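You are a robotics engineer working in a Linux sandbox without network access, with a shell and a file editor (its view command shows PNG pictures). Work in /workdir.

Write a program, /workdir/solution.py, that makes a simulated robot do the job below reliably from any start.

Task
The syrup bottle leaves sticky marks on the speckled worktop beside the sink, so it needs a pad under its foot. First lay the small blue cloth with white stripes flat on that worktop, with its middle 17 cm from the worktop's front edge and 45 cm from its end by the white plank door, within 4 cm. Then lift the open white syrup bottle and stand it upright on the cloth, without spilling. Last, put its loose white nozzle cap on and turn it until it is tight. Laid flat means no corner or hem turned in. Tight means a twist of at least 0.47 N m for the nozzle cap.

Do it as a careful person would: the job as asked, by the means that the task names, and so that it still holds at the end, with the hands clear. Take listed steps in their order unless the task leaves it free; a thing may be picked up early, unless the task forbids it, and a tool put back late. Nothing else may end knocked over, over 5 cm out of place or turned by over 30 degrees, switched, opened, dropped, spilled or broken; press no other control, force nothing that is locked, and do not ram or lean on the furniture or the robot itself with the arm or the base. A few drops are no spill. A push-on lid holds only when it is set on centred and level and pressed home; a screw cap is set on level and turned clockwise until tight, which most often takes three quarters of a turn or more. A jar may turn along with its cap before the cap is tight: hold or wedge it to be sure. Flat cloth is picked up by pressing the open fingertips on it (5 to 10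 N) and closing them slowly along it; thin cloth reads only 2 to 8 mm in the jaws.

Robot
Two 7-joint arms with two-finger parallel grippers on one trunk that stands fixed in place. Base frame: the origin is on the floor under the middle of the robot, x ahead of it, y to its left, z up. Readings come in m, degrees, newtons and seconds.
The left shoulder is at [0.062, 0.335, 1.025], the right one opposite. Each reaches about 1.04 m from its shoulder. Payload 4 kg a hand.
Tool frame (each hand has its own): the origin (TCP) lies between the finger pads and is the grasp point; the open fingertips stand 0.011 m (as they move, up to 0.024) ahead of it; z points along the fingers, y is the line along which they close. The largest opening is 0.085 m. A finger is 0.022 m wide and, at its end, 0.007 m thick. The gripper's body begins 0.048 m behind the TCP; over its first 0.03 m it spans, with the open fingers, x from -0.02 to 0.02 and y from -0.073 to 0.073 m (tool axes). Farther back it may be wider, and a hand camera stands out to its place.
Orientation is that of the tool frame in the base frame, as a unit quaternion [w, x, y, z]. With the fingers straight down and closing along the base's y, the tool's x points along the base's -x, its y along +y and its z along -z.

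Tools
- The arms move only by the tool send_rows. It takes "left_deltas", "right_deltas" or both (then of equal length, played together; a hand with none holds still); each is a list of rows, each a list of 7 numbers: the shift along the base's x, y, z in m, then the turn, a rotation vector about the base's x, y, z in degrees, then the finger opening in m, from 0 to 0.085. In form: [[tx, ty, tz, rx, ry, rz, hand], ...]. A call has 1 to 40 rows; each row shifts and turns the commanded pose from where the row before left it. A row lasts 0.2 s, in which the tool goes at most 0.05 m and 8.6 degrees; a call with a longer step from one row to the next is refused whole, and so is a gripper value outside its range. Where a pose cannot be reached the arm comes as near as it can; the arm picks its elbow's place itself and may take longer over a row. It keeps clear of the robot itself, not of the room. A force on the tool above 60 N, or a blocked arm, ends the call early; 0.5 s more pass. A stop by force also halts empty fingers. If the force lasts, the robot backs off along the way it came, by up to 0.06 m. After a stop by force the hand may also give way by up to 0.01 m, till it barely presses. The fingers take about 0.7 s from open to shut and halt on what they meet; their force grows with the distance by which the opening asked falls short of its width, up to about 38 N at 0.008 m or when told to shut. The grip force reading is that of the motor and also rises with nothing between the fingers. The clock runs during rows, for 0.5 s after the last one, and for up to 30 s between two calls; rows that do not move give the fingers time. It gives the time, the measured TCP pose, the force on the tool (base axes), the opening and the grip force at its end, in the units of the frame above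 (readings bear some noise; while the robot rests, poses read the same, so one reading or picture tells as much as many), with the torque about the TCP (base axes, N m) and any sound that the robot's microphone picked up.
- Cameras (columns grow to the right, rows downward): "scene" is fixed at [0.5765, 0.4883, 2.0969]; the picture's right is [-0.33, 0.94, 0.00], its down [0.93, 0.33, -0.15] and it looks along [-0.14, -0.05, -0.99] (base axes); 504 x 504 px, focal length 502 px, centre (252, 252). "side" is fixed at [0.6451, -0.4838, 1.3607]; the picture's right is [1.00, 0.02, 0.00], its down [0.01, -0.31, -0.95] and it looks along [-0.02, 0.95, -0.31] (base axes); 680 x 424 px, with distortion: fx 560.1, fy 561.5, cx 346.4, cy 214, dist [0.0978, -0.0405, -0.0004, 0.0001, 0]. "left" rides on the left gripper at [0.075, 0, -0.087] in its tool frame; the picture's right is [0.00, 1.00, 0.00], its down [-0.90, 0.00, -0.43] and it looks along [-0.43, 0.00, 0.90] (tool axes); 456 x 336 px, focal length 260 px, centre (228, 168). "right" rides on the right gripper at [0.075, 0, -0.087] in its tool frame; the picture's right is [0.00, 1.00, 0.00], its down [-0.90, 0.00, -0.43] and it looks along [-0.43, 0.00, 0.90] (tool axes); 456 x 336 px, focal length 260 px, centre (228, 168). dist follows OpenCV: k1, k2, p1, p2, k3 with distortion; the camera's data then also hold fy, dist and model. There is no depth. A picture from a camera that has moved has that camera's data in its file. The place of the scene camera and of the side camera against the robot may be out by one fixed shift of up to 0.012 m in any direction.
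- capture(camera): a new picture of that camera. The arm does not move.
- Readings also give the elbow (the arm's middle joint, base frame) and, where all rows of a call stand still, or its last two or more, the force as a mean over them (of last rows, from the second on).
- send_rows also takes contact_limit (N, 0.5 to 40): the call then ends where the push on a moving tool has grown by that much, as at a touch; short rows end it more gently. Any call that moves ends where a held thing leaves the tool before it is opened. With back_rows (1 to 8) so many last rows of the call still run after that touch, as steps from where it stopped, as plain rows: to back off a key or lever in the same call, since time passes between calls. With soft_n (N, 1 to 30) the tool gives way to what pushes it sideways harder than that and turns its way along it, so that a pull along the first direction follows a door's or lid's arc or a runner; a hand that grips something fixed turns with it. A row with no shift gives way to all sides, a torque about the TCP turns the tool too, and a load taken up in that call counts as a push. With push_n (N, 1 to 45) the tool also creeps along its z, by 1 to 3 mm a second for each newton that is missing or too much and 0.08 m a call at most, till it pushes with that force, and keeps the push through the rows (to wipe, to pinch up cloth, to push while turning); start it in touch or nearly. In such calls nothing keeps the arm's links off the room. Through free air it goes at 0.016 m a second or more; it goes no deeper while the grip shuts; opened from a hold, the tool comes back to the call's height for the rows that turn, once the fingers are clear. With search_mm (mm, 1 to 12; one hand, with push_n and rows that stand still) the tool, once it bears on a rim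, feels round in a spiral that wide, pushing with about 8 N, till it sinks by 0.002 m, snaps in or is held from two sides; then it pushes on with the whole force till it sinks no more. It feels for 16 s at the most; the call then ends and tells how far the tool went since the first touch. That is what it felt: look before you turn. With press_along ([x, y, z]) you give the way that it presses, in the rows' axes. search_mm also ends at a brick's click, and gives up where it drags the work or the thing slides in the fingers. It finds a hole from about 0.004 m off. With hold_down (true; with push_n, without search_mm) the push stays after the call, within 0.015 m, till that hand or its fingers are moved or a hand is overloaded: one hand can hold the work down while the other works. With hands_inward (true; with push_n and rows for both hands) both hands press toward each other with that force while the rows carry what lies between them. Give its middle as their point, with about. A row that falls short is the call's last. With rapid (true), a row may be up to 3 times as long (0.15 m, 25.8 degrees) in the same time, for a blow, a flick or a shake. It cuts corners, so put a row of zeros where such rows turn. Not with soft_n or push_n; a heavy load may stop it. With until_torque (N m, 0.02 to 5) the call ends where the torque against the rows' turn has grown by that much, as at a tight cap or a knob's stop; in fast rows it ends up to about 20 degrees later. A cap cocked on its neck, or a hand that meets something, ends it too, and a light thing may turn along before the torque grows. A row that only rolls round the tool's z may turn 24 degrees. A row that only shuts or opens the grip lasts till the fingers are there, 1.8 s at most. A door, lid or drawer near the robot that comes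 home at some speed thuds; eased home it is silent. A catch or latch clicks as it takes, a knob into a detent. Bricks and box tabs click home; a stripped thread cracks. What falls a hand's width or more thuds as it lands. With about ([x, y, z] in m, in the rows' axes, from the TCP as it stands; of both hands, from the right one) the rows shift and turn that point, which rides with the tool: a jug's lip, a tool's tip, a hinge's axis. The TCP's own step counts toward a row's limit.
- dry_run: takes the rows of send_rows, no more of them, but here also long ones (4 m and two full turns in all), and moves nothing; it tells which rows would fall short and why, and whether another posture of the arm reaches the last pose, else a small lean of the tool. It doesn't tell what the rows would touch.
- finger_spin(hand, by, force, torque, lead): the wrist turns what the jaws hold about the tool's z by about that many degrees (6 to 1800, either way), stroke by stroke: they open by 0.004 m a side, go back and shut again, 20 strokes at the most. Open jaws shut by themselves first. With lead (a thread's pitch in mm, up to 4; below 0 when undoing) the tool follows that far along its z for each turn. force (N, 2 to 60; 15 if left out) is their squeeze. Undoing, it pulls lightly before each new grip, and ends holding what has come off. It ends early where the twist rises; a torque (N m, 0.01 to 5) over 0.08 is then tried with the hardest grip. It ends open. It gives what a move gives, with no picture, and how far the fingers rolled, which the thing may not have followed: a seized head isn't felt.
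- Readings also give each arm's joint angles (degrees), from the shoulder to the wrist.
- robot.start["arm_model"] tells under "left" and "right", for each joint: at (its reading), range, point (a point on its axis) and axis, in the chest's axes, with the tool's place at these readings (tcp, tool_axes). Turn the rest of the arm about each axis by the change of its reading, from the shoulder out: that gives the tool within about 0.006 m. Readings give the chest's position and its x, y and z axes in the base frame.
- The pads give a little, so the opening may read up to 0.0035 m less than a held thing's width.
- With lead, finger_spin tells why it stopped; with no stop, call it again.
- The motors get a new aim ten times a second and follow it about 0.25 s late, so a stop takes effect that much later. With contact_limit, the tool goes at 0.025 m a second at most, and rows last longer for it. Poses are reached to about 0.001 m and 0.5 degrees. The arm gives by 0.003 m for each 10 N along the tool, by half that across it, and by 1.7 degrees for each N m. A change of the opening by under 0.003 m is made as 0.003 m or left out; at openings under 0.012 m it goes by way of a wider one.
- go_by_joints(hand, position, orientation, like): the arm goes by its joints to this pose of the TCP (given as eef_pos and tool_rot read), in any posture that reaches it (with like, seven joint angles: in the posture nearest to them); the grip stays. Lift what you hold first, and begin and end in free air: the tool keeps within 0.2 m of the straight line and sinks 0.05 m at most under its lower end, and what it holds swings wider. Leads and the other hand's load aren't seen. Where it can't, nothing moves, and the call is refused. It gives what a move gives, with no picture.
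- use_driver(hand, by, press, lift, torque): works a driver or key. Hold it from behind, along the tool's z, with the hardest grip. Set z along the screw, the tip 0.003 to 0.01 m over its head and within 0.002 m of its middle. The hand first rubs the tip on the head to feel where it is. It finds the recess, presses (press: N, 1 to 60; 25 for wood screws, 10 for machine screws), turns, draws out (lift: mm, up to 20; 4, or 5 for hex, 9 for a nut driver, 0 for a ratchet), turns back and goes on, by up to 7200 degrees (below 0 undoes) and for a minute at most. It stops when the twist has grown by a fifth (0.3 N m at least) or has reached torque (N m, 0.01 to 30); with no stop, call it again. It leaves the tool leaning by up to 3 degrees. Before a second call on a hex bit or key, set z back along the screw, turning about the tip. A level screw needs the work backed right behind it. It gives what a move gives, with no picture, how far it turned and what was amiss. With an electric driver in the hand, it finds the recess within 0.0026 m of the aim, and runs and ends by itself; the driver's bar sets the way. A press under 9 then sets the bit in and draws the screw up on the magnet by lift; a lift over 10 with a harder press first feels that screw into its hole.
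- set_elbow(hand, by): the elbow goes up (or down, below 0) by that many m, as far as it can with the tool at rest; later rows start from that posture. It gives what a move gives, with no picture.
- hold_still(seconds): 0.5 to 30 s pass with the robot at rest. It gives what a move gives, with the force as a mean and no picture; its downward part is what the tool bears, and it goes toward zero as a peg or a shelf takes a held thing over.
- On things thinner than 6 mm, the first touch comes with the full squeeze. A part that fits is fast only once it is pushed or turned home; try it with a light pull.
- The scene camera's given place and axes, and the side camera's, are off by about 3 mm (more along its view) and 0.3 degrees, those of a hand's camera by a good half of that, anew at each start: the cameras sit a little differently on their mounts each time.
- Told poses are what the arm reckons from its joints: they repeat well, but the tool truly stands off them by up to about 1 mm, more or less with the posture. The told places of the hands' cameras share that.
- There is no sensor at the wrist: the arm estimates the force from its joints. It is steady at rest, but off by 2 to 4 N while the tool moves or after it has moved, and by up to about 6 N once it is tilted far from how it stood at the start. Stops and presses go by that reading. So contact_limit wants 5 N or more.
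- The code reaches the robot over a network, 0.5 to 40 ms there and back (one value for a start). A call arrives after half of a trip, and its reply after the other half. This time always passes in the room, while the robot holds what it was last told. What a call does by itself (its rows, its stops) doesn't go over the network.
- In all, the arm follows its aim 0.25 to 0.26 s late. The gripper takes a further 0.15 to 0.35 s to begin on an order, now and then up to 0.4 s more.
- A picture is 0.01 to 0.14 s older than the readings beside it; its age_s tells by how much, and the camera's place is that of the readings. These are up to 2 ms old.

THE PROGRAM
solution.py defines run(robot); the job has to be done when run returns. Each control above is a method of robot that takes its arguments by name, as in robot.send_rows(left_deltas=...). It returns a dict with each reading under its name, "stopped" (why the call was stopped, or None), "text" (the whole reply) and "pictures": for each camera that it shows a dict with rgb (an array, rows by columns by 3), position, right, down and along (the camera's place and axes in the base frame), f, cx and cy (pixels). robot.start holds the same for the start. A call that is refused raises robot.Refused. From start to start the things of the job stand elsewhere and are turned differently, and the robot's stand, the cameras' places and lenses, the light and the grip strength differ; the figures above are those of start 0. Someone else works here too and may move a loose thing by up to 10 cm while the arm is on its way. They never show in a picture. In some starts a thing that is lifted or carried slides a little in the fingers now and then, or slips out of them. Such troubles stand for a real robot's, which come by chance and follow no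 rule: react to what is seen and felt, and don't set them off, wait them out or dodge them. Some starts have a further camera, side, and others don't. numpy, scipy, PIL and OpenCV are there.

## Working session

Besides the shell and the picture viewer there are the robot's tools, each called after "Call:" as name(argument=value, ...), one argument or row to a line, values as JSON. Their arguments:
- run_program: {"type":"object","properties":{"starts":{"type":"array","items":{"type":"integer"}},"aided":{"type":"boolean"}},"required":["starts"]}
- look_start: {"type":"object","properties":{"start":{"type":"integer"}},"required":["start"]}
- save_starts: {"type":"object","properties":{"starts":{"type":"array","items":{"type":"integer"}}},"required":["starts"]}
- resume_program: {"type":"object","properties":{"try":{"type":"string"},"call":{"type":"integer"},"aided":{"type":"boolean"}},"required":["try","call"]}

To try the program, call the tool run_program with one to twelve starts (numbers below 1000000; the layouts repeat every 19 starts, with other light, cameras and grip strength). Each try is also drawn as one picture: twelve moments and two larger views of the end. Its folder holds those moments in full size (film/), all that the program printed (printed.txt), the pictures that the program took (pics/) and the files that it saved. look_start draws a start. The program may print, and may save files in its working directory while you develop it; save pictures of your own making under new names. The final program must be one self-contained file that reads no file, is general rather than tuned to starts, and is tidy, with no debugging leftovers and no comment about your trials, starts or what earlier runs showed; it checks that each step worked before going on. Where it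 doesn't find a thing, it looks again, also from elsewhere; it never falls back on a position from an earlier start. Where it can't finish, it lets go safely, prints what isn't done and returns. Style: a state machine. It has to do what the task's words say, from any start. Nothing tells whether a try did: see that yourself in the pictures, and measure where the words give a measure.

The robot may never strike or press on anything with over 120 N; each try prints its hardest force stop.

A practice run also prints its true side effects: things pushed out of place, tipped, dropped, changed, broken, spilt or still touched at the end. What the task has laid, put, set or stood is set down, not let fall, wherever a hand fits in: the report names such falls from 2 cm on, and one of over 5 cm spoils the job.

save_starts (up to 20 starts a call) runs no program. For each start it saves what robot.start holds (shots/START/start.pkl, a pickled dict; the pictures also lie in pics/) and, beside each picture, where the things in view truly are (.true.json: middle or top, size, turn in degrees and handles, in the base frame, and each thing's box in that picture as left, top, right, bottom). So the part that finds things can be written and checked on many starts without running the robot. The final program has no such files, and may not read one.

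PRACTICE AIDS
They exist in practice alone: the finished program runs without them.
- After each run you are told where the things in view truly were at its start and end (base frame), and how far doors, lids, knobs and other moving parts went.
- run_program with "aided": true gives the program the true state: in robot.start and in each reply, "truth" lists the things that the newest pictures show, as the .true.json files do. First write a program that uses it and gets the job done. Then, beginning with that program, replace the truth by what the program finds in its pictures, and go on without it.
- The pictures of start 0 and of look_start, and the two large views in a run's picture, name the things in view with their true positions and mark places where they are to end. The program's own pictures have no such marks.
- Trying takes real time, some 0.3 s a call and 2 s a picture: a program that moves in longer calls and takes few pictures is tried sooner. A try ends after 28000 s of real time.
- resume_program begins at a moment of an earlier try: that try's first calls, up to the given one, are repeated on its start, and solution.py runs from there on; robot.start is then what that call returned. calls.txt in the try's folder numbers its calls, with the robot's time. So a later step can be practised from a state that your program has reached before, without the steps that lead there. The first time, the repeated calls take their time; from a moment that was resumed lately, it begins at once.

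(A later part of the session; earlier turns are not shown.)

View /workdir/runs/037_start305/film.png

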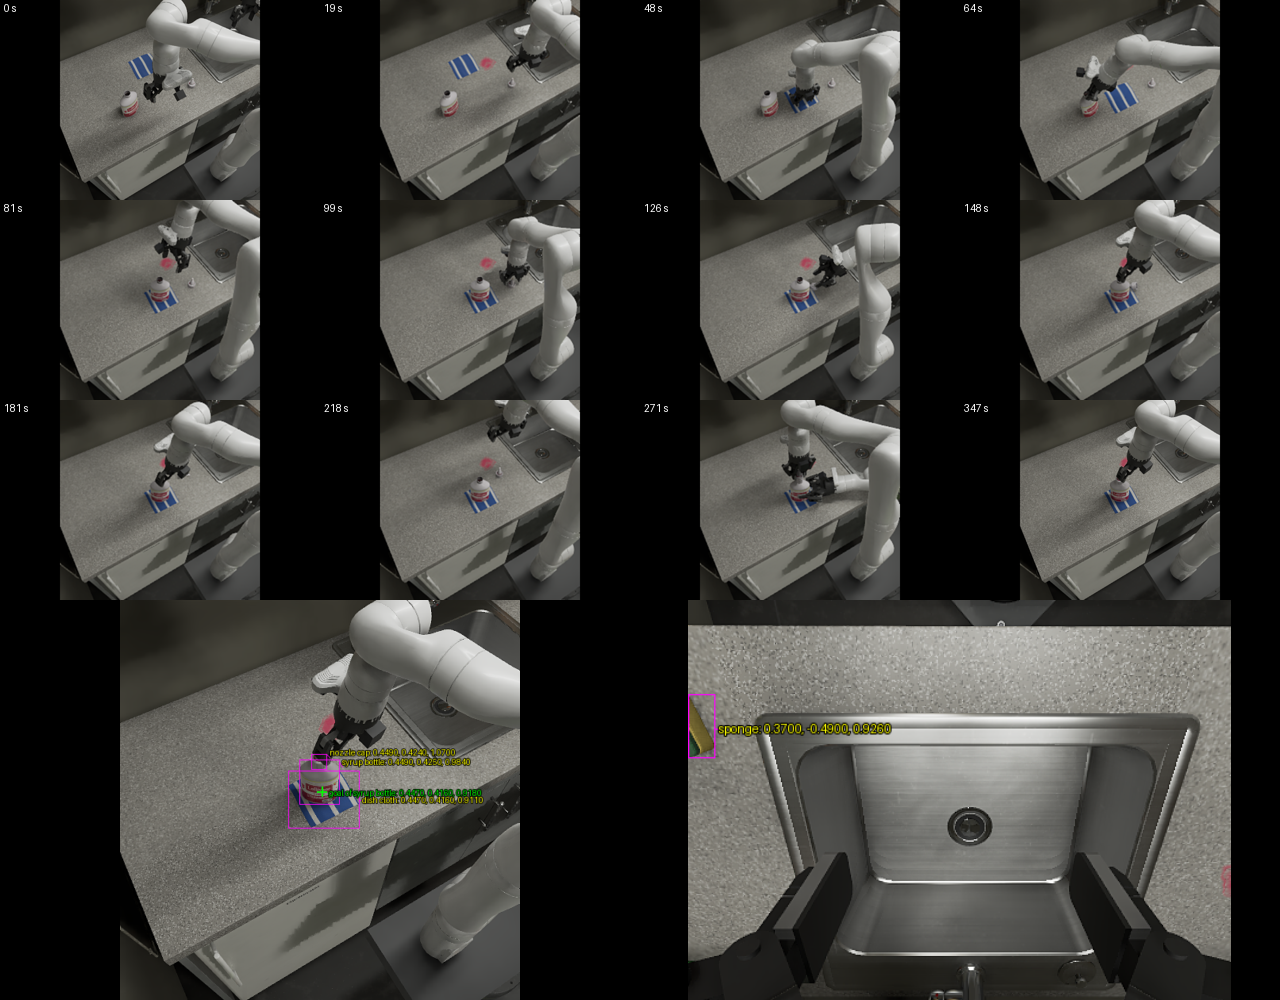

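```bash
cd /workdir/dev && wc -l p*.py && cat p5_job.py
```

```text
   95 p1_head.py
  349 p2_vision.py
  235 p3_arm.py
  269 p4_plan.py
  533 p5_job.py
 1481 total
# ---------------------------------------------------------------- the job

class State(Enum):
    MEASURE_WORKTOP = auto()
    FIND_THINGS = auto()
    FEEL_WORKTOP = auto()
    CHOOSE_STEP = auto()
    SLIDE_CLOTH = auto()
    GRIP_BOTTLE = auto()
    CARRY_BOTTLE = auto()
    CHECK_BOTTLE = auto()
    GRIP_CAP = auto()
    HOLD_BOTTLE = auto()
    FEEL_RIM = auto()
    SET_CAP_ON = auto()
    TIGHTEN = auto()
    LET_GO = auto()
    FINAL_CHECK = auto()
    CLEAR_BOTTLE = auto()
    CLEAR_CAP = auto()
    STAND_CAP_UP = auto()
    TURN_TOPPLED_CAP = auto()
    UNDO_CAP = auto()
    RECOVER = auto()
    DONE = auto()


class Load(Enum):
    """What the left hand has closed on."""
    NOTHING = auto()
    BOTTLE = auto()
    CAP = auto()


class Job:
    """The state machine. Each state's method does its step, checks it and returns the next state."""

    MOST_VISITS = 16
    # Where the right hand waits: position, axes and joint angles.
    RIGHT_HAND_PARK = (np.array([0.38, -0.15, 1.2]), attitude(180), [29, 8, 0, 69, 0, 103, 151])
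    BOTTLE_LIFT = 0.03
    CAP_LIFT = 0.015
    HOLDING_TILT = 80
    # The TCP's height over the foot of the upright cap that it holds.
    CAP_HANG = finger_reach(CAP_WIDTH) + 0.003
    # The hand's tilts before and after it tips a toppled cap upright.
    TIPPING_TILTS = (60, -38)

    def __init__(self, robot):
        rig = Rig(robot)
        self.left, self.right = Arm(rig, "left"), Arm(rig, "right")
        self.scene = Scene(self.left)
        self.load = Load.NOTHING
        self.slide = self.bottle_aside = self.cap_grip = None
        self.right_way_back = []
        self.rim_touch = self.doubted_place = None
        self.seating_tries = self.cap_turn = 0
        self.height_felt = self.camera_trued = False
        self.cloth_laid = self.bottle_stood = self.cap_tight = False

    def run(self):
        state, visits = State.MEASURE_WORKTOP, Counter()
        try:
            while state is not State.DONE:
                visits[state] += 1
                if visits[state] > self.MOST_VISITS:
                    raise GiveUp(f"{state.name} keeps coming round")
                try:
                    state = getattr(self, state.name.lower())()
                except Setback as setback:
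                    print(f"{state.name}: {setback}")
                    state = State.RECOVER
        except GiveUp as reason:
            print(f"Giving up: {reason}")
            try:
                self.free_hands()
            except (Setback, GiveUp) as trouble:
                print(f"While letting go: {trouble}")
        steps = {"laying the cloth": self.cloth_laid, "standing the bottle on it": self.bottle_stood,
                 "tightening the cap": self.cap_tight}
        missing = [step for step, done in steps.items() if not done]
        print("Not done: " + ", ".join(missing) if missing else "The job is done.")

    @property
    def floor(self):
        return self.scene.floor

    # ---- taking stock

    def measure_worktop(self):
        self.free_right_hand()
        self.scene.measure_worktop()
        return State.FIND_THINGS

    def find_things(self):
        self.scene.locate_bottle()
        if self.scene.bottle.capped:
            return State.HOLD_BOTTLE
        self.cap_turn, self.cap_tight = 0, False
        self.scene.locate_cap()
        return State.CHOOSE_STEP if self.height_felt else State.FEEL_WORKTOP

    def feel_worktop(self):
        """Touch the worktop, since the grips need its height more exactly than the pictures give it."""
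        arm, scene = self.left, self.scene
        poses = ((fingertips_at(place, self.floor, 0, 0, AJAR), arm.outward(place), 0)
                 for place in scene.places_near(scene.goal)
                 if distance(place, scene.cap.middle) > 0.1 and distance(place, scene.bottle.middle) > 0.12)
        contact, heading, _ = first((pose for pose in poses if scene.has_room(*pose)), "free spot on the worktop")
        arm.travel(contact + [0, 0, 0.03], heading, 0, AJAR)
        if not arm.feel_down(contact[2] - 0.02, 0.0) or arm.position[2] > contact[2] + 0.02:
            raise Setback("the fingertips did not meet the worktop")
        height = self.floor + arm.position[2] - contact[2]
        scene.set_worktop(find_worktop(scene.overview, height) or scene.worktop)
        scene.worktop.height, self.height_felt = height, True
        arm.let_go()
        return State.CHOOSE_STEP

    def make_sure(self, shown, thing):
        """Break off where a close view misses a thing, unless a fresh look has since found it in that same place."""
        if not shown and (self.doubted_place is None or distance(thing.middle, self.doubted_place) > 0.004):
            self.doubted_place = thing.middle
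            raise Setback(f"the {type(thing).__name__.lower()} is no longer where it was")

    def check_cloth(self):
        scene = self.scene
        scene.locate_cloth()
        self.cloth_laid = scene.cloth.flat and scene.cloth_is_in_place()
        self.bottle_stood = scene.bottle_is_on_cloth()

    def choose_step(self):
        """Go on with the first step that is still open, or with what is in its way."""
        scene = self.scene
        self.bottle_aside = None
        self.check_cloth()
        if scene.cap.lying is not None:
            return State.STAND_CAP_UP
        if not scene.cloth_is_in_place():
            return self.choose_slide()
        if not self.cloth_laid:
            raise GiveUp("the cloth does not lie flat")
        if self.bottle_stood:
            return State.CHECK_BOTTLE
        return State.CLEAR_CAP if scene.cap_is_in_the_way(scene.cap.middle) else State.GRIP_BOTTLE

    def choose_slide(self):
        scene, in_the_way = self.scene, State.CLEAR_BOTTLE
        for self.slide in scene.slides():
            ground = swept(cloth_points(scene.cloth), self.slide.shift)
            if gap_to_place(ground, scene.cap.middle) > CAP_RADIUS + CLEARANCE:
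                return State.SLIDE_CLOTH
            in_the_way = State.CLEAR_CAP
        return in_the_way

    # ---- the cloth

    def slide_cloth(self):
        """Draw the cloth along the worktop under two fingertips, which keeps it flat."""
        arm, scene = self.left, self.scene
        touch, shift, heading, tilt = self.slide
        contact = fingertips_at(touch, self.floor + CLOTH_THICKNESS, heading, tilt, AJAR)
        for height in (0.09, 0.02):
            arm.travel(contact + [0, 0, height], heading, tilt, AJAR)
            self.make_sure(shows_cloth(arm.look(), scene.cloth, self.floor), scene.cloth)
        if not arm.feel_down(contact[2], 0.008) or arm.position[2] > contact[2] + 0.008:
            raise Setback("the fingertips did not meet the cloth")
        press = {"push_n": 4, "press_along": [0, 0, -1]}
        arm.stay(3, **press)
        count = min(int(np.linalg.norm(shift) / 0.009) + 1, Arm.ROWS_A_CALL)
        stopped = arm.send([[*(shift / count), 0, 0, 0, 0, AJAR]] * count, **press)
        arm.rise(contact[2] + 0.03, step=0.01)
        if stopped:
            raise Setback(f"the slide was stopped: {stopped}")
        scene.cloth = scene.cloth._replace(middle=scene.cloth.middle + shift)
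        arm.let_go()
        return State.CHOOSE_STEP

    # ---- the bottle

    def neck_grip(self, xy, heading, tilt):
        """Where the TCP stands when the fingertips hold the neck just above the shoulder."""
        return fingertips_at(xy, self.floor + BOTTLE_HEIGHT - NECK_LENGTH - 0.0035, heading, tilt, 2 * NECK_RADIUS)

    def bottle_turn(self):
        """The turn that points the bottle's long axis at the right shoulder once it is on the cloth."""
        if self.bottle_aside is not None:
            return 0.0
        return wrapped(self.right.outward(self.scene.cloth.middle) - self.scene.bottle.yaw, 180)

    def neck_poses(self):
        arm, scene = self.left, self.scene
        outward, turn = arm.outward(scene.bottle.middle), self.bottle_turn()
        for tilt in (30, 40, 50):
            for heading in (outward - turn / 2, outward - turn / 4, outward, outward + 30):
                grip = self.neck_grip(scene.bottle.middle, heading, tilt)
                if (arm.reaches(grip + [0, 0, 0.05], heading, tilt)
                        and scene.worktop.gap_to_walls(hand_points(grip, heading, tilt)) > 0):
                    yield grip, heading, tilt

    def grip_bottle(self):
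        arm, scene = self.left, self.scene
        expected = scene.bottle.middle
        scene.locate_bottle()
        if distance(scene.bottle.middle, expected) > 0.02:
            return State.CHOOSE_STEP
        grip, heading, tilt = first(self.neck_poses(), "way to the bottle's neck")
        arm.travel(grip + [0, 0, 0.05], heading, tilt, AJAR)
        for position in (grip + [0, 0, 0.02], grip):
            self.make_sure(shows_mouth(arm.look(), scene.bottle, self.floor), scene.bottle)
            arm.move(position, heading, tilt, step=0.008)
        if not arm.close_on(2 * NECK_RADIUS - 0.0005):
            raise Setback("the fingers did not close on the neck")
        self.load = Load.BOTTLE
        return State.CARRY_BOTTLE

    def carry_bottle(self):
        """Lift the bottle, carry it upright and low, and stand it down."""
        arm, scene = self.left, self.scene
        target = scene.cloth.middle if self.bottle_aside is None else self.bottle_aside
        heading, tilt, _ = arm.angles
        turn, lift = self.bottle_turn(), [0, 0, self.BOTTLE_LIFT]
        self.bottle_stood = False
        arm.move(arm.position + lift, step=0.01, gently=True)
        arm.move(self.neck_grip(target, heading + turn, tilt) + lift, heading + turn, tilt, step=0.018, gently=True)
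        scene.bottle = Bottle(target, scene.bottle.yaw + turn)
        self.stand_bottle()
        return State.CHECK_BOTTLE if self.bottle_aside is None else State.FIND_THINGS

    def stand_bottle(self):
        arm = self.left
        arm.feel_down(self.neck_grip(arm.position, 0, arm.angles[1])[2] + CLOTH_THICKNESS, 0.008)
        self.load = Load.NOTHING
        arm.let_go()

    def holding_heading(self):
        """The way the bottle's long axis points, away from the right shoulder."""
        outward = self.right.outward(self.scene.bottle.middle)
        return outward + wrapped(self.scene.bottle.yaw - outward, 180)

    def check_bottle(self):
        scene = self.scene
        scene.locate_bottle()
        self.check_cloth()
        if not (self.cloth_laid and self.bottle_stood):
            return State.CHOOSE_STEP
        if abs(self.holding_heading() - self.right.outward(scene.bottle.middle)) > 15:
            return State.GRIP_BOTTLE
        if not self.camera_trued:
            scene.true_camera()
            self.camera_trued = True
        return State.GRIP_CAP

    # ---- the cap

    def close_on_cap(self, grip, heading, tilt):
        arm = self.left
        arm.travel(grip + [0, 0, 0.06], heading, tilt, AJAR)
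        for position in (grip + [0, 0, 0.02], grip):
            self.make_sure(shows_cap(arm.look(), self.scene.cap, self.floor), self.scene.cap)
            arm.move(position, heading, tilt, step=0.005, contact_limit=3 * Arm.TOUCH)
        if not arm.close_on(CAP_WIDTH):
            raise Setback("the fingers did not close on the cap")
        self.load, self.cap_grip = Load.CAP, (grip[2], tilt)

    def take_upright_cap(self):
        """Grip the standing cap by its skirt from straight above; tells whether there was room for that."""
        arm, scene = self.left, self.scene
        scene.locate_cap()
        if scene.cap.lying is not None:
            raise Setback("the cap has toppled")
        grip = at(scene.cap.middle, self.floor + self.CAP_HANG)
        headings = (arm.outward(grip) + turn for turn in (0, -30, 30, -60, 60, -90, 90, -120, 120))
        poses = ((grip, heading, arm.tilt_to_reach(grip, heading, 0)) for heading in headings)
        _, heading, tilt = next((pose for pose in poses if scene.has_room(*pose)), (None, None, None))
        if heading is None:
            return False
        if scene.has_room(*scene.pose_to_look_down(grip, 0.19, heading)):
            view = scene.look_down(grip, 0.19, heading).hide(scene.bottle, self.floor)
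            cap = fit_standing_cap(view, scene.cap.middle, self.floor, 0.008)
            self.make_sure(cap is not None, scene.cap)
            scene.cap = cap or scene.cap
        self.close_on_cap(at(scene.cap.middle, grip[2]), heading, tilt)
        return True

    def put_cap_down(self, position, heading, tilt):
        """Carry the cap to a place, low where the way is free, and set it down."""
        arm, above = self.left, position + [0, 0, self.CAP_LIFT]
        arm.rise(above[2])
        if self.scene.way_is_free(above, heading, tilt):
            arm.move(above, heading, tilt, step=0.02)
        else:
            arm.travel(above, heading, tilt)
        arm.feel_down(position[2], 0.008)
        self.scene.cap, self.load = Cap(position[:2]), Load.NOTHING
        arm.let_go()
        arm.unwind()

    def put_cap_aside(self):
        """Put the cap down at a free place in just the way it was taken up."""
        height, tilt = self.cap_grip
        poses = ((at(place, height), self.left.outward(place) + turn, tilt)
                 for place in self.scene.places_for_cap() for turn in (-40, 40))
        self.put_cap_down(*first((pose for pose in poses if self.scene.has_room(*pose)), "free place for the cap"))

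    def grip_cap(self):
        if not self.take_upright_cap():
            return self.make_room_at_cap()
        if abs(self.left.angles[1]) > 3:
            # A cap that had to be taken aslant is put nearer, to be taken again from straight above.
            self.put_cap_aside()
            return State.FIND_THINGS
        return State.HOLD_BOTTLE

    def capping_heading(self):
        return self.left.outward(self.scene.bottle.middle) - 20

    def hold_bottle(self):
        """Take the bottle by its flat sides with the right hand, along its long axis, while the left camera watches."""
        arm, scene = self.right, self.scene
        scene.locate_bottle(self.capping_heading())
        self.bottle_stood = scene.bottle_is_on_cloth()
        if not (self.bottle_stood or scene.bottle.capped):
            raise Setback("the bottle has left the cloth")
        heading = self.holding_heading()
        axes = attitude(heading, self.HOLDING_TILT)
        grip = at(scene.bottle.middle, self.floor + 0.06) - 0.008 * axes[:, 2]
        before = grip - 0.09 * axes[:, 2]
        # Elbow up and the wrist bent back, with all joints well inside their ranges.
        arm.move_by_joints(before + [0, 0, 0.07], axes, [arm.outward(grip), 45, 0, 95, 0, -40, 0])
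        for position, step in ((before, 0.02), (grip, 0.012)):
            self.right_way_back.insert(0, arm.position)
            self.make_sure(scene.bottle.capped or shows_mouth(self.left.look(), scene.bottle, self.floor), scene.bottle)
            arm.move(position, heading, self.HOLDING_TILT, step=step)
        if not arm.close_on(2 * BOTTLE_HALF_AXES[1] - 0.003):
            raise Setback("the right hand did not close on the bottle")
        self.seating_tries = 0
        return State.TIGHTEN if scene.bottle.capped else State.FEEL_RIM

    def rim_height(self):
        """The TCP's height when the held cap stands on the rim of the neck."""
        return self.floor + CLOTH_THICKNESS + BOTTLE_HEIGHT + self.CAP_HANG

    def feel_rim(self):
        """Touch the rim with the cap well off centre, which tells its height even if the cap has slid in the jaws."""
        arm, scene, heading = self.left, self.scene, self.capping_heading()
        scene.locate_bottle(heading)
        arm.travel(at(scene.bottle.middle + 0.006 * unit(heading), self.rim_height() + 0.02), heading)
        scene.expect_cap_on()
        if not arm.feel_down(self.rim_height() - SEATING_DEPTH, 0.0, step=0.002) or not arm.grips(CAP_WIDTH):
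            raise Setback("the cap did not meet the neck")
        self.rim_touch = arm.position[2]
        return State.SET_CAP_ON

    def set_cap_on(self):
        """Lower the cap level over the neck; where it catches on the rim, feel round with it till it sinks."""
        arm, scene, heading = self.left, self.scene, self.capping_heading()
        above, seated = at(scene.bottle.middle, self.rim_touch + 0.003), self.rim_touch - 0.7 * SEATING_DEPTH
        arm.move(at(arm.position, above[2]))
        arm.move(above, heading)
        arm.settle(above, heading)
        arm.feel_down(self.rim_touch, 1.5 * SEATING_DEPTH, step=0.002)
        if abs(self.rim_touch - arm.position[2]) < 0.002:
            arm.stay(5, push_n=6, search_mm=5)
        elif arm.position[2] > seated:
            arm.feel_down(self.rim_touch - SEATING_DEPTH, 0.005, step=0.002)
        if not arm.grips(CAP_WIDTH):
            raise Setback("the cap has slipped out")
        if arm.position[2] > seated:
            self.seating_tries += 1
            if self.seating_tries > 1:
                raise Setback("the cap does not go over the neck")
            return State.FEEL_RIM
        scene.bottle = scene.bottle._replace(middle=arm.position[:2], capped=True)
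        return State.TIGHTEN

    def grip_seated_cap(self):
        arm, scene = self.left, self.scene
        self.load = Load.NOTHING
        arm.set_opening(CAP_WIDTH + 0.012)
        sunk = SEATING_DEPTH + min(self.cap_turn / 360, 1) * THREAD_PITCH_MM / 1000
        arm.travel(at(scene.bottle.middle, self.rim_height() - sunk), self.capping_heading())
        if not arm.close_on(CAP_WIDTH):
            raise Setback("the fingers did not close on the cap")

    def feel_twist(self):
        """Turn the cap on in small steps; returns the highest twist that both hands felt."""
        arm = self.left
        if not arm.close_on(CAP_WIDTH):
            raise Setback("the fingers lost the cap")
        arm.stay(3)
        at_rest, highest = arm.twist - self.right.twist, 0.0
        for _ in range(12):
            arm.send([[0, 0, 0, 0, 0, -1.5, SHUT]] + 2 * [[0, 0, 0, 0, 0, 0, SHUT]])
            highest = max(highest, (arm.twist - self.right.twist - at_rest) / 2)
            if highest > 1.35 * TIGHT_TWIST:
                break
        return highest

    def tighten(self):
        self.grip_seated_cap()
        self.left.stay(3, push_n=5)
        self.cap_turn += self.left.spin(720, force=20, torque=1.3 * TIGHT_TWIST, lead=THREAD_PITCH_MM)
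        twist = self.feel_twist()
        turns_freely = twist < TIGHT_TWIST / 2
        missed_thread = turns_freely and self.cap_turn > 700
        cocked = not turns_freely and self.cap_turn < 150
        if missed_thread or cocked:
            return State.UNDO_CAP
        # A twist without much to spare has to be felt twice.
        enough = TIGHT_TWIST if self.cap_tight else 1.15 * TIGHT_TWIST
        self.cap_tight = twist > TIGHT_TWIST
        return State.LET_GO if twist > enough else State.TIGHTEN

    # ---- the end

    def free_right_hand(self):
        if self.right_way_back:
            self.right.set_opening(WIDE_OPEN)
        while self.right_way_back:
            self.right.move(self.right_way_back[0], step=0.015)
            self.right_way_back.pop(0)
        if distance(self.right.position, self.RIGHT_HAND_PARK[0]) > 0.05:
            self.right.move_by_joints(*self.RIGHT_HAND_PARK)

    def let_go(self):
        self.left.let_go()
        self.free_right_hand()
        return State.FINAL_CHECK

    def final_check(self):
        self.scene.locate_bottle()
        if not self.scene.bottle.capped:
            return State.FIND_THINGS
        self.check_cloth()
        return State.DONE

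    # ---- putting things right

    def clear_bottle(self):
        self.bottle_aside = first(self.scene.places_for_bottle(), "free place for the bottle")
        return State.GRIP_BOTTLE

    def make_room_at_cap(self):
        if gap_to_bottle(self.scene.cap.middle, self.scene.bottle) > 0.15:
            raise GiveUp("the cap lies where the hand cannot take it")
        return State.CLEAR_BOTTLE

    def clear_cap(self):
        if not self.take_upright_cap():
            return self.make_room_at_cap()
        self.put_cap_aside()
        return State.FIND_THINGS

    def skirt_grip(self, xy, heading, tilt):
        """The pose in which the pads, near their tips, hold the skirt of a toppled cap."""
        skirt = at(xy, self.floor + TOPPLED_SKIRT_HEIGHT + CLOTH_THICKNESS)
        return skirt - 0.009 * attitude(heading, tilt)[:, 2], heading, tilt

    def can_tip_up(self, xy, lying):
        """Whether the hand has room to swing over a cap that lies so; along the arm, the wrist would lock."""
        swing = (self.skirt_grip(xy, lying, tilt) for tilt in np.linspace(*self.TIPPING_TILTS, 5))
        return abs(wrapped(lying - self.left.outward(xy), 360)) > 35 and all(self.scene.has_room(*p) for p in swing)

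    def stand_cap_up(self):
        """Take the toppled cap aslant from its nozzle's side, and swing the hand over till the cap stands."""
        cap = self.scene.cap
        if not self.can_tip_up(*cap):
            return State.TURN_TOPPLED_CAP
        before, after = self.TIPPING_TILTS
        self.close_on_cap(*self.skirt_grip(*cap, before))
        self.put_cap_down(*self.skirt_grip(*cap, after))
        return State.FIND_THINGS

    def turn_toppled_cap(self):
        """Lay the toppled cap down across the arm, at a place where it can be tipped up."""
        arm, scene = self.left, self.scene
        middle, lying = scene.cap
        outward, inward = sorted((0, 180), key=lambda flip: abs(wrapped(lying + flip - arm.outward(middle), 360)))
        stances = [(outward, 0), (inward, 0)] + [(outward, tilt) for tilt in (15, 30, 45, 60)]
        for askew, (flip, tilt) in product((0, -20, 20), stances):
            grip = self.skirt_grip(middle, lying + flip + askew, tilt)
            if scene.has_room(*grip):
                break
        else:
            return self.make_room_at_cap()
        turns = sorted((-90, -75, 75, 90), key=lambda turn: abs(wrapped(arm.outward(middle) + turn - lying, 360)))
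        ways = ((place, arm.outward(place) + turn) for place in scene.places_for_cap() for turn in turns)
        # Once let go, the cap may roll a little.
        poses = (self.skirt_grip(place, way + flip, tilt) for place, way in ways
                 if all(self.can_tip_up(place + shift * unit(way), way + roll)
                        for shift, roll in product((-0.015, 0.015), (-12, 12))))
        laid = first((pose for pose in poses if scene.has_room(*pose)), "room to turn the cap")
        self.close_on_cap(*grip)
        self.put_cap_down(*laid)
        return State.FIND_THINGS

    def undo_cap(self):
        """Take off a cap that has not found its thread, so that it can be set on afresh."""
        arm = self.left
        arm.spin(-min(self.cap_turn, 360) - 90, force=40, lead=-THREAD_PITCH_MM)
        self.cap_turn, self.cap_tight = 0, False
        if not arm.grips(CAP_WIDTH):
            self.grip_seated_cap()
        arm.move(arm.position + [0, 0, 2 * SEATING_DEPTH], step=0.004, contact_limit=3 * Arm.TOUCH)
        self.load = Load.CAP
        self.scene.bottle = self.scene.bottle._replace(capped=False)
        return State.RECOVER

    def free_hands(self):
        """Stand down what the left hand holds, and take both hands clear."""
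        arm = self.left
        if arm.is_empty():
            self.load = Load.NOTHING
        if self.load is Load.BOTTLE:
            self.stand_bottle()
        if self.load is Load.NOTHING:
            arm.set_opening(max(arm.asked_opening, AJAR))
        with suppress(Setback):
            arm.rise()
        self.free_right_hand()
        arm.unwind()
        if self.load is Load.CAP and not arm.is_empty():
            self.put_cap_aside()
        self.load = Load.NOTHING
        arm.set_opening(WIDE_OPEN)

    def recover(self):
        self.free_hands()
        return State.FIND_THINGS if self.scene.worktop else State.MEASURE_WORKTOP


def run(robot):
    Job(robot).run()
```

```bash
cd /workdir/dev && cat p1_head.py p3_arm.py
```

```text
"""Lay the cloth, stand the syrup bottle on it and screw the nozzle cap on.

The left hand finds the things with its own camera and moves them; the right
hand holds the bottle while the cap is turned. Lengths are in m, angles in
degrees, places in the base frame.
"""
from collections import Counter, namedtuple
from contextlib import suppress
from enum import Enum, auto
from functools import cache
from itertools import product

import cv2
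import numpy as np
from scipy.spatial.transform import Rotation

# The job.
PAD_FROM_FRONT = 0.17
PAD_FROM_END = 0.45
PAD_TOLERANCE = 0.04
TIGHT_TWIST = 0.47

# The things.
USUAL_WORKTOP_HEIGHT = 0.9
WORKTOP_DEPTH = 0.6
WORKTOP_LENGTH = 0.72
# Where the shelf and the wall cupboard begin: from the worktop's front, from its end and above it.
OVERHEAD_CORNERS = np.array([[0.38, 0.0, 0.57], [0.295, 0.7, 0.51]])
CLOTH_SIDE = 0.125
CLOTH_THICKNESS = 0.001
BOTTLE_HEIGHT = 0.146
BOTTLE_HALF_AXES = np.array([0.0425, 0.0265])
SHOULDER_HEIGHT = 0.103
NECK_RADIUS = 0.0135
NECK_LENGTH = 0.0155
CAP_RADIUS = 0.017
CAP_WIDTH = 2 * CAP_RADIUS
CAP_HEIGHT = 0.06
SKIRT_HEIGHT = 0.02
ARC_RADIUS = 0.011
SEATING_DEPTH = 0.013
THREAD_PITCH_MM = 4
# A toppled cap rests on its skirt's edge and its nozzle's tip.
TOPPLED_SKIRT_HEIGHT = 0.0195

# The gripper.
WIDE_OPEN = 0.085
AJAR = 0.06
SHUT = 0.0
FINGER_WIDTH = 0.022
WRIST_RADIUS = 0.055
CLEARANCE = 0.01


def unit(heading):
    return np.array([np.cos(np.radians(heading)), np.sin(np.radians(heading))])


def heading_of(vector):
    return float(np.degrees(np.arctan2(vector[1], vector[0])))


def turned(points, angle):
    c, s = unit(angle)
    return np.asarray(points) @ np.array([[c, s], [-s, c]])


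def wrapped(angle, period):
    return (angle + period / 2) % period - period / 2


def distance(a, b):
    return float(np.linalg.norm(np.subtract(a, b)))


def at(xy, z):
    return np.array([xy[0], xy[1], z])


def attitude(heading, tilt=0.0, roll=0.0):
    """Tool axes with the fingers tilted from straight down towards heading, the camera on the outer side."""
    return Rotation.from_euler("ZYX", [heading, -tilt, 180 + roll], degrees=True).as_matrix()


def finger_reach(opening):
    """How far the fingertips stand ahead of the TCP at this opening."""
    return float(np.interp(opening, [0.0, 0.03, 0.04, 0.06, 0.085], [0.0245, 0.0237, 0.023, 0.019, 0.011]))


def fingertips_at(xy, z, heading, tilt, opening):
    """Where the TCP stands when the fingertips are over xy with their lowest edge at the height z."""
    tips = at(xy, z + FINGER_WIDTH / 2 * abs(np.sin(np.radians(tilt))))
    return tips - finger_reach(opening) * attitude(heading, tilt)[:, 2]


# ---------------------------------------------------------------- arms

class Setback(Exception):
    """A step did not work out; the job goes on from a fresh look."""


class GiveUp(Exception):
    """The job cannot be finished."""


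class Rig:
    """The robot and its newest readings."""

    def __init__(self, robot):
        self.robot = robot
        self.reading = robot.start

    def call(self, control, **arguments):
        try:
            self.reading = getattr(self.robot, control)(**arguments)
        except self.robot.Refused as refusal:
            raise Setback(f"{control} was refused: {refusal}")
        return self.reading


class Arm:
    """One arm with its gripper and camera."""

    ROWS_A_CALL = 40
    TOUCH = 5.0

    def __init__(self, rig, side):
        self.rig, self.side = rig, side
        self.asked_opening = WIDE_OPEN
        self.mount_error = np.zeros(3)
        self.safe_height = self.position[2]
        self.worktop = None
        start = rig.reading
        model = start["arm_model"][side]
        shoulder, elbow, wrist = (np.array(model["point"][joint]) for joint in (1, 3, 5))
        self.shoulder = np.array(start["chest position"]) + shoulder @ np.array(start["chest axes"])
        self.upper_arm, self.forearm = distance(shoulder, elbow), distance(elbow, wrist)
        self.hand_length = distance(wrist, model["tcp"])
        self.camera = self.axes.T @ (np.array(start["pictures"][side]["position"]) - self.position)

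    def _read(self, name):
        return self.rig.reading[f"{self.side}_{name}"]

    @property
    def position(self):
        return np.array(self._read("eef_pos"))

    @property
    def axes(self):
        return Rotation.from_quat(np.roll(self._read("tool_rot"), -1)).as_matrix()

    @property
    def angles(self):
        """Heading, tilt and roll."""
        heading, pitch, roll = Rotation.from_matrix(self.axes).as_euler("ZYX", degrees=True)
        return np.array([self.in_range(heading, self.position), -pitch, wrapped(roll - 180, 360)])

    @property
    def opening(self):
        return self._read("gripper_width")

    @property
    def twist(self):
        """The torque on the tool about the upright."""
        return self._read("ft_torque")[2]

    def in_range(self, heading, position):
        """The same heading, counted so that no turn leads through the place where the wrist runs out of turn."""
        return self.outward(position) + wrapped(heading - self.outward(position), 360)

    def grips(self, width):
        return self.asked_opening == SHUT and abs(self.opening - width) < 0.003

    def is_empty(self):
        """Whether the fingers, given time, close on nothing."""
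        self.stay(1)
        return self.opening < 0.004

    def outward(self, xy):
        """The heading from the shoulder to a place."""
        return heading_of(xy[:2] - self.shoulder[:2])

    def reaches(self, position, heading, tilt):
        """Whether a pose leaves play in the elbow and the wrist, and room above the wrist."""
        fingers = attitude(heading, tilt)[:, 2]
        wrist = position - self.hand_length * fingers
        span = distance(wrist, self.shoulder)
        if not 0.38 < span / (self.upper_arm + self.forearm) < 0.955:
            return False
        slope = (np.arcsin((wrist - self.shoulder)[2] / span)
                 - np.arccos((self.forearm ** 2 + span ** 2 - self.upper_arm ** 2) / (2 * self.forearm * span)))
        bend = np.degrees(np.arccos(fingers @ at(np.cos(slope) * unit(self.outward(wrist)), np.sin(slope))))
        return bend < 110 and self.headroom(position, fingers) > 3 * CLEARANCE

    def headroom(self, position, fingers):
        """The gap between the wrist and what hangs over the worktop."""
        wrist = position - self.hand_length * fingers
        return np.inf if self.worktop is None else self.worktop.gap_overhead(wrist) - WRIST_RADIUS

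    def tilt_to_reach(self, position, heading, tilt):
        """The tilt nearest to the given one with which the hand reaches a pose."""
        tilts = (tilt + more for more in (0, 10, -10, 20, -20, 30, -30, 40, 50, 60))
        return next((t for t in tilts if self.reaches(position, heading, t)), tilt)

    def can_rise_from(self, position, heading):
        above = at(position, self.safe_height)
        return self.reaches(above, heading, self.tilt_to_reach(above, heading, 0))

    def look(self):
        picture = self.rig.robot.capture(camera=self.side)["pictures"][self.side]
        return View(picture, self.position, self.axes, self.opening, self.mount_error)

    def send(self, rows, **options):
        """Play the rows; returns why they were stopped, or None."""
        for first in range(0, len(rows), self.ROWS_A_CALL):
            part = np.array(rows[first:first + self.ROWS_A_CALL], float).tolist()
            stopped = self.rig.call("send_rows", **{f"{self.side}_deltas": part}, **options)["stopped"]
            if stopped:
                return stopped
        return None

    def _rows_to(self, position, heading, tilt, step, gently):
        start, axes = self.angles, self.axes
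        turn = np.zeros(3) if heading is None else np.array([self.in_range(heading, position), tilt, 0.0]) - start
        shift = position - self.position
        count = max(np.linalg.norm(shift) / step, np.linalg.norm(turn) / (4.0 if gently else 6.0))
        shares = np.linspace(0, 1, int(count * (1.5 if gently else 1.0)) + 2)
        if gently:
            shares = shares ** 2 * (3 - 2 * shares)
        rows, least_headroom = [], min(0.0, self.headroom(self.position, axes[:, 2]) - 0.002)
        for before, share in zip(shares, shares[1:]):
            new_axes = attitude(*(start + share * turn))
            if self.headroom(self.position + share * shift, new_axes[:, 2]) < least_headroom:
                raise Setback(f"the {self.side} wrist would meet the shelf or the cupboard")
            rotation = Rotation.from_matrix(new_axes @ axes.T).as_rotvec(degrees=True)
            rows.append([*(shift * (share - before)), *rotation, self.asked_opening])
            axes = new_axes
        return rows

    def move(self, position, heading=None, tilt=0.0, opening=None, step=0.04, gently=False, **options):
        """Go straight to a pose through free air; without a heading the attitude stays."""
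        if opening is not None:
            self.asked_opening = opening
        stopped = self.send(self._rows_to(position, heading, tilt, step, gently), **options)
        if stopped or distance(self.position, position) > 0.008:
            raise Setback(f"the {self.side} hand did not get through: {stopped or 'out of reach'}")

    def move_by_joints(self, position, axes, posture):
        orientation = np.roll(Rotation.from_matrix(axes).as_quat(), 1).tolist()
        reply = self.rig.call("go_by_joints", hand=self.side, position=position.tolist(), orientation=orientation,
                              like=posture)
        if distance(self.position, position) > 0.02:
            raise Setback(f"the {self.side} hand did not get through: {reply['stopped']}")

    def settle(self, position, heading):
        """Take out what is left of the error at a pose that matters."""
        if distance(self.position, position) > 0.0004:
            self.move(position, heading)

    def rise(self, z=None, step=0.02):
        """Go straight up to the height z, or to the height that is clear of all things."""
        position = at(self.position, z or self.safe_height)
        if self.position[2] < position[2] - 0.002:
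            heading, tilt, _ = self.angles
            self.move(position, heading, self.tilt_to_reach(position, heading, max(tilt, 0)), step=step)

    def unwind(self):
        """Bring joints that have wound up back to the middle of their ranges, high above the things."""
        _, _, upper_arm_roll, _, forearm_roll, wrist_bend, _ = self._read("joint angles")
        wound_up = max(abs(upper_arm_roll), abs(forearm_roll)) > 50 or not 0 < wrist_bend < 115
        if not wound_up or self.position[2] < self.safe_height - 0.01:
            return
        position = at(self.position, self.safe_height + 0.05)
        heading = self.outward(position)
        tilt = self.tilt_to_reach(position, heading, 20)
        with suppress(Setback):
            self.move(position, heading, tilt)
        with suppress(Setback):
            self.move_by_joints(position, attitude(heading, tilt), [-heading, 15, 0, 80, 0, 60, 0])

    def travel(self, position, heading, tilt=0.0, opening=None):
        """Go to a pose by a way that passes over all things."""
        if distance(self.position[:2], position[:2]) > 0.015:
            self.rise()
            if position[2] < self.safe_height - 0.002:
                above = at(position, self.safe_height)
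                self.move(above, heading, self.tilt_to_reach(above, heading, tilt), opening)
        self.move(position, heading, tilt, opening)

    def feel_down(self, expected, beyond, step=0.004):
        """Sink slowly till something is met, at most so far beyond the expected height; tells whether it was.

        The force reading wavers, so a touch above the expected height counts only once it repeats.
        """
        for _ in range(6):
            start = self.position[2]
            rows = self._rows_to(at(self.position, expected - beyond), None, 0.0, step, False)
            if not self.send(rows, contact_limit=self.TOUCH):
                return False
            if self.position[2] < expected + 0.0015 or start - self.position[2] < 0.001:
                break
        return True

    def stay(self, rows=3, **options):
        return self.send([[0, 0, 0, 0, 0, 0, self.asked_opening]] * rows, **options)

    def set_opening(self, opening):
        self.asked_opening = opening
        self.stay(1)

    def close_on(self, width):
        """Shut on a thing of this width, slowly for the last of the way; tells whether it is held."""
        gaps = [gap for gap in (0.016, 0.012, 0.008, 0.004, 0.0) if width + gap < self.opening + 0.002]
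        self.send([[0, 0, 0, 0, 0, 0, width + gap] for gap in gaps])
        self.set_opening(SHUT)
        return self.grips(width)

    def spin(self, degrees, **options):
        """Turn what the fingers hold, stroke by stroke; returns how far they rolled."""
        reply = self.rig.call("finger_spin", hand=self.side, by=float(degrees), **options)
        self.asked_opening = SHUT if self._read("grasp_force") > 5 else self.opening
        return abs(reply["fingers rolled"])

    def let_go(self):
        """Open a little, go up clear of all things and open fully."""
        self.set_opening(AJAR)
        self.rise()
        self.set_opening(WIDE_OPEN)
```

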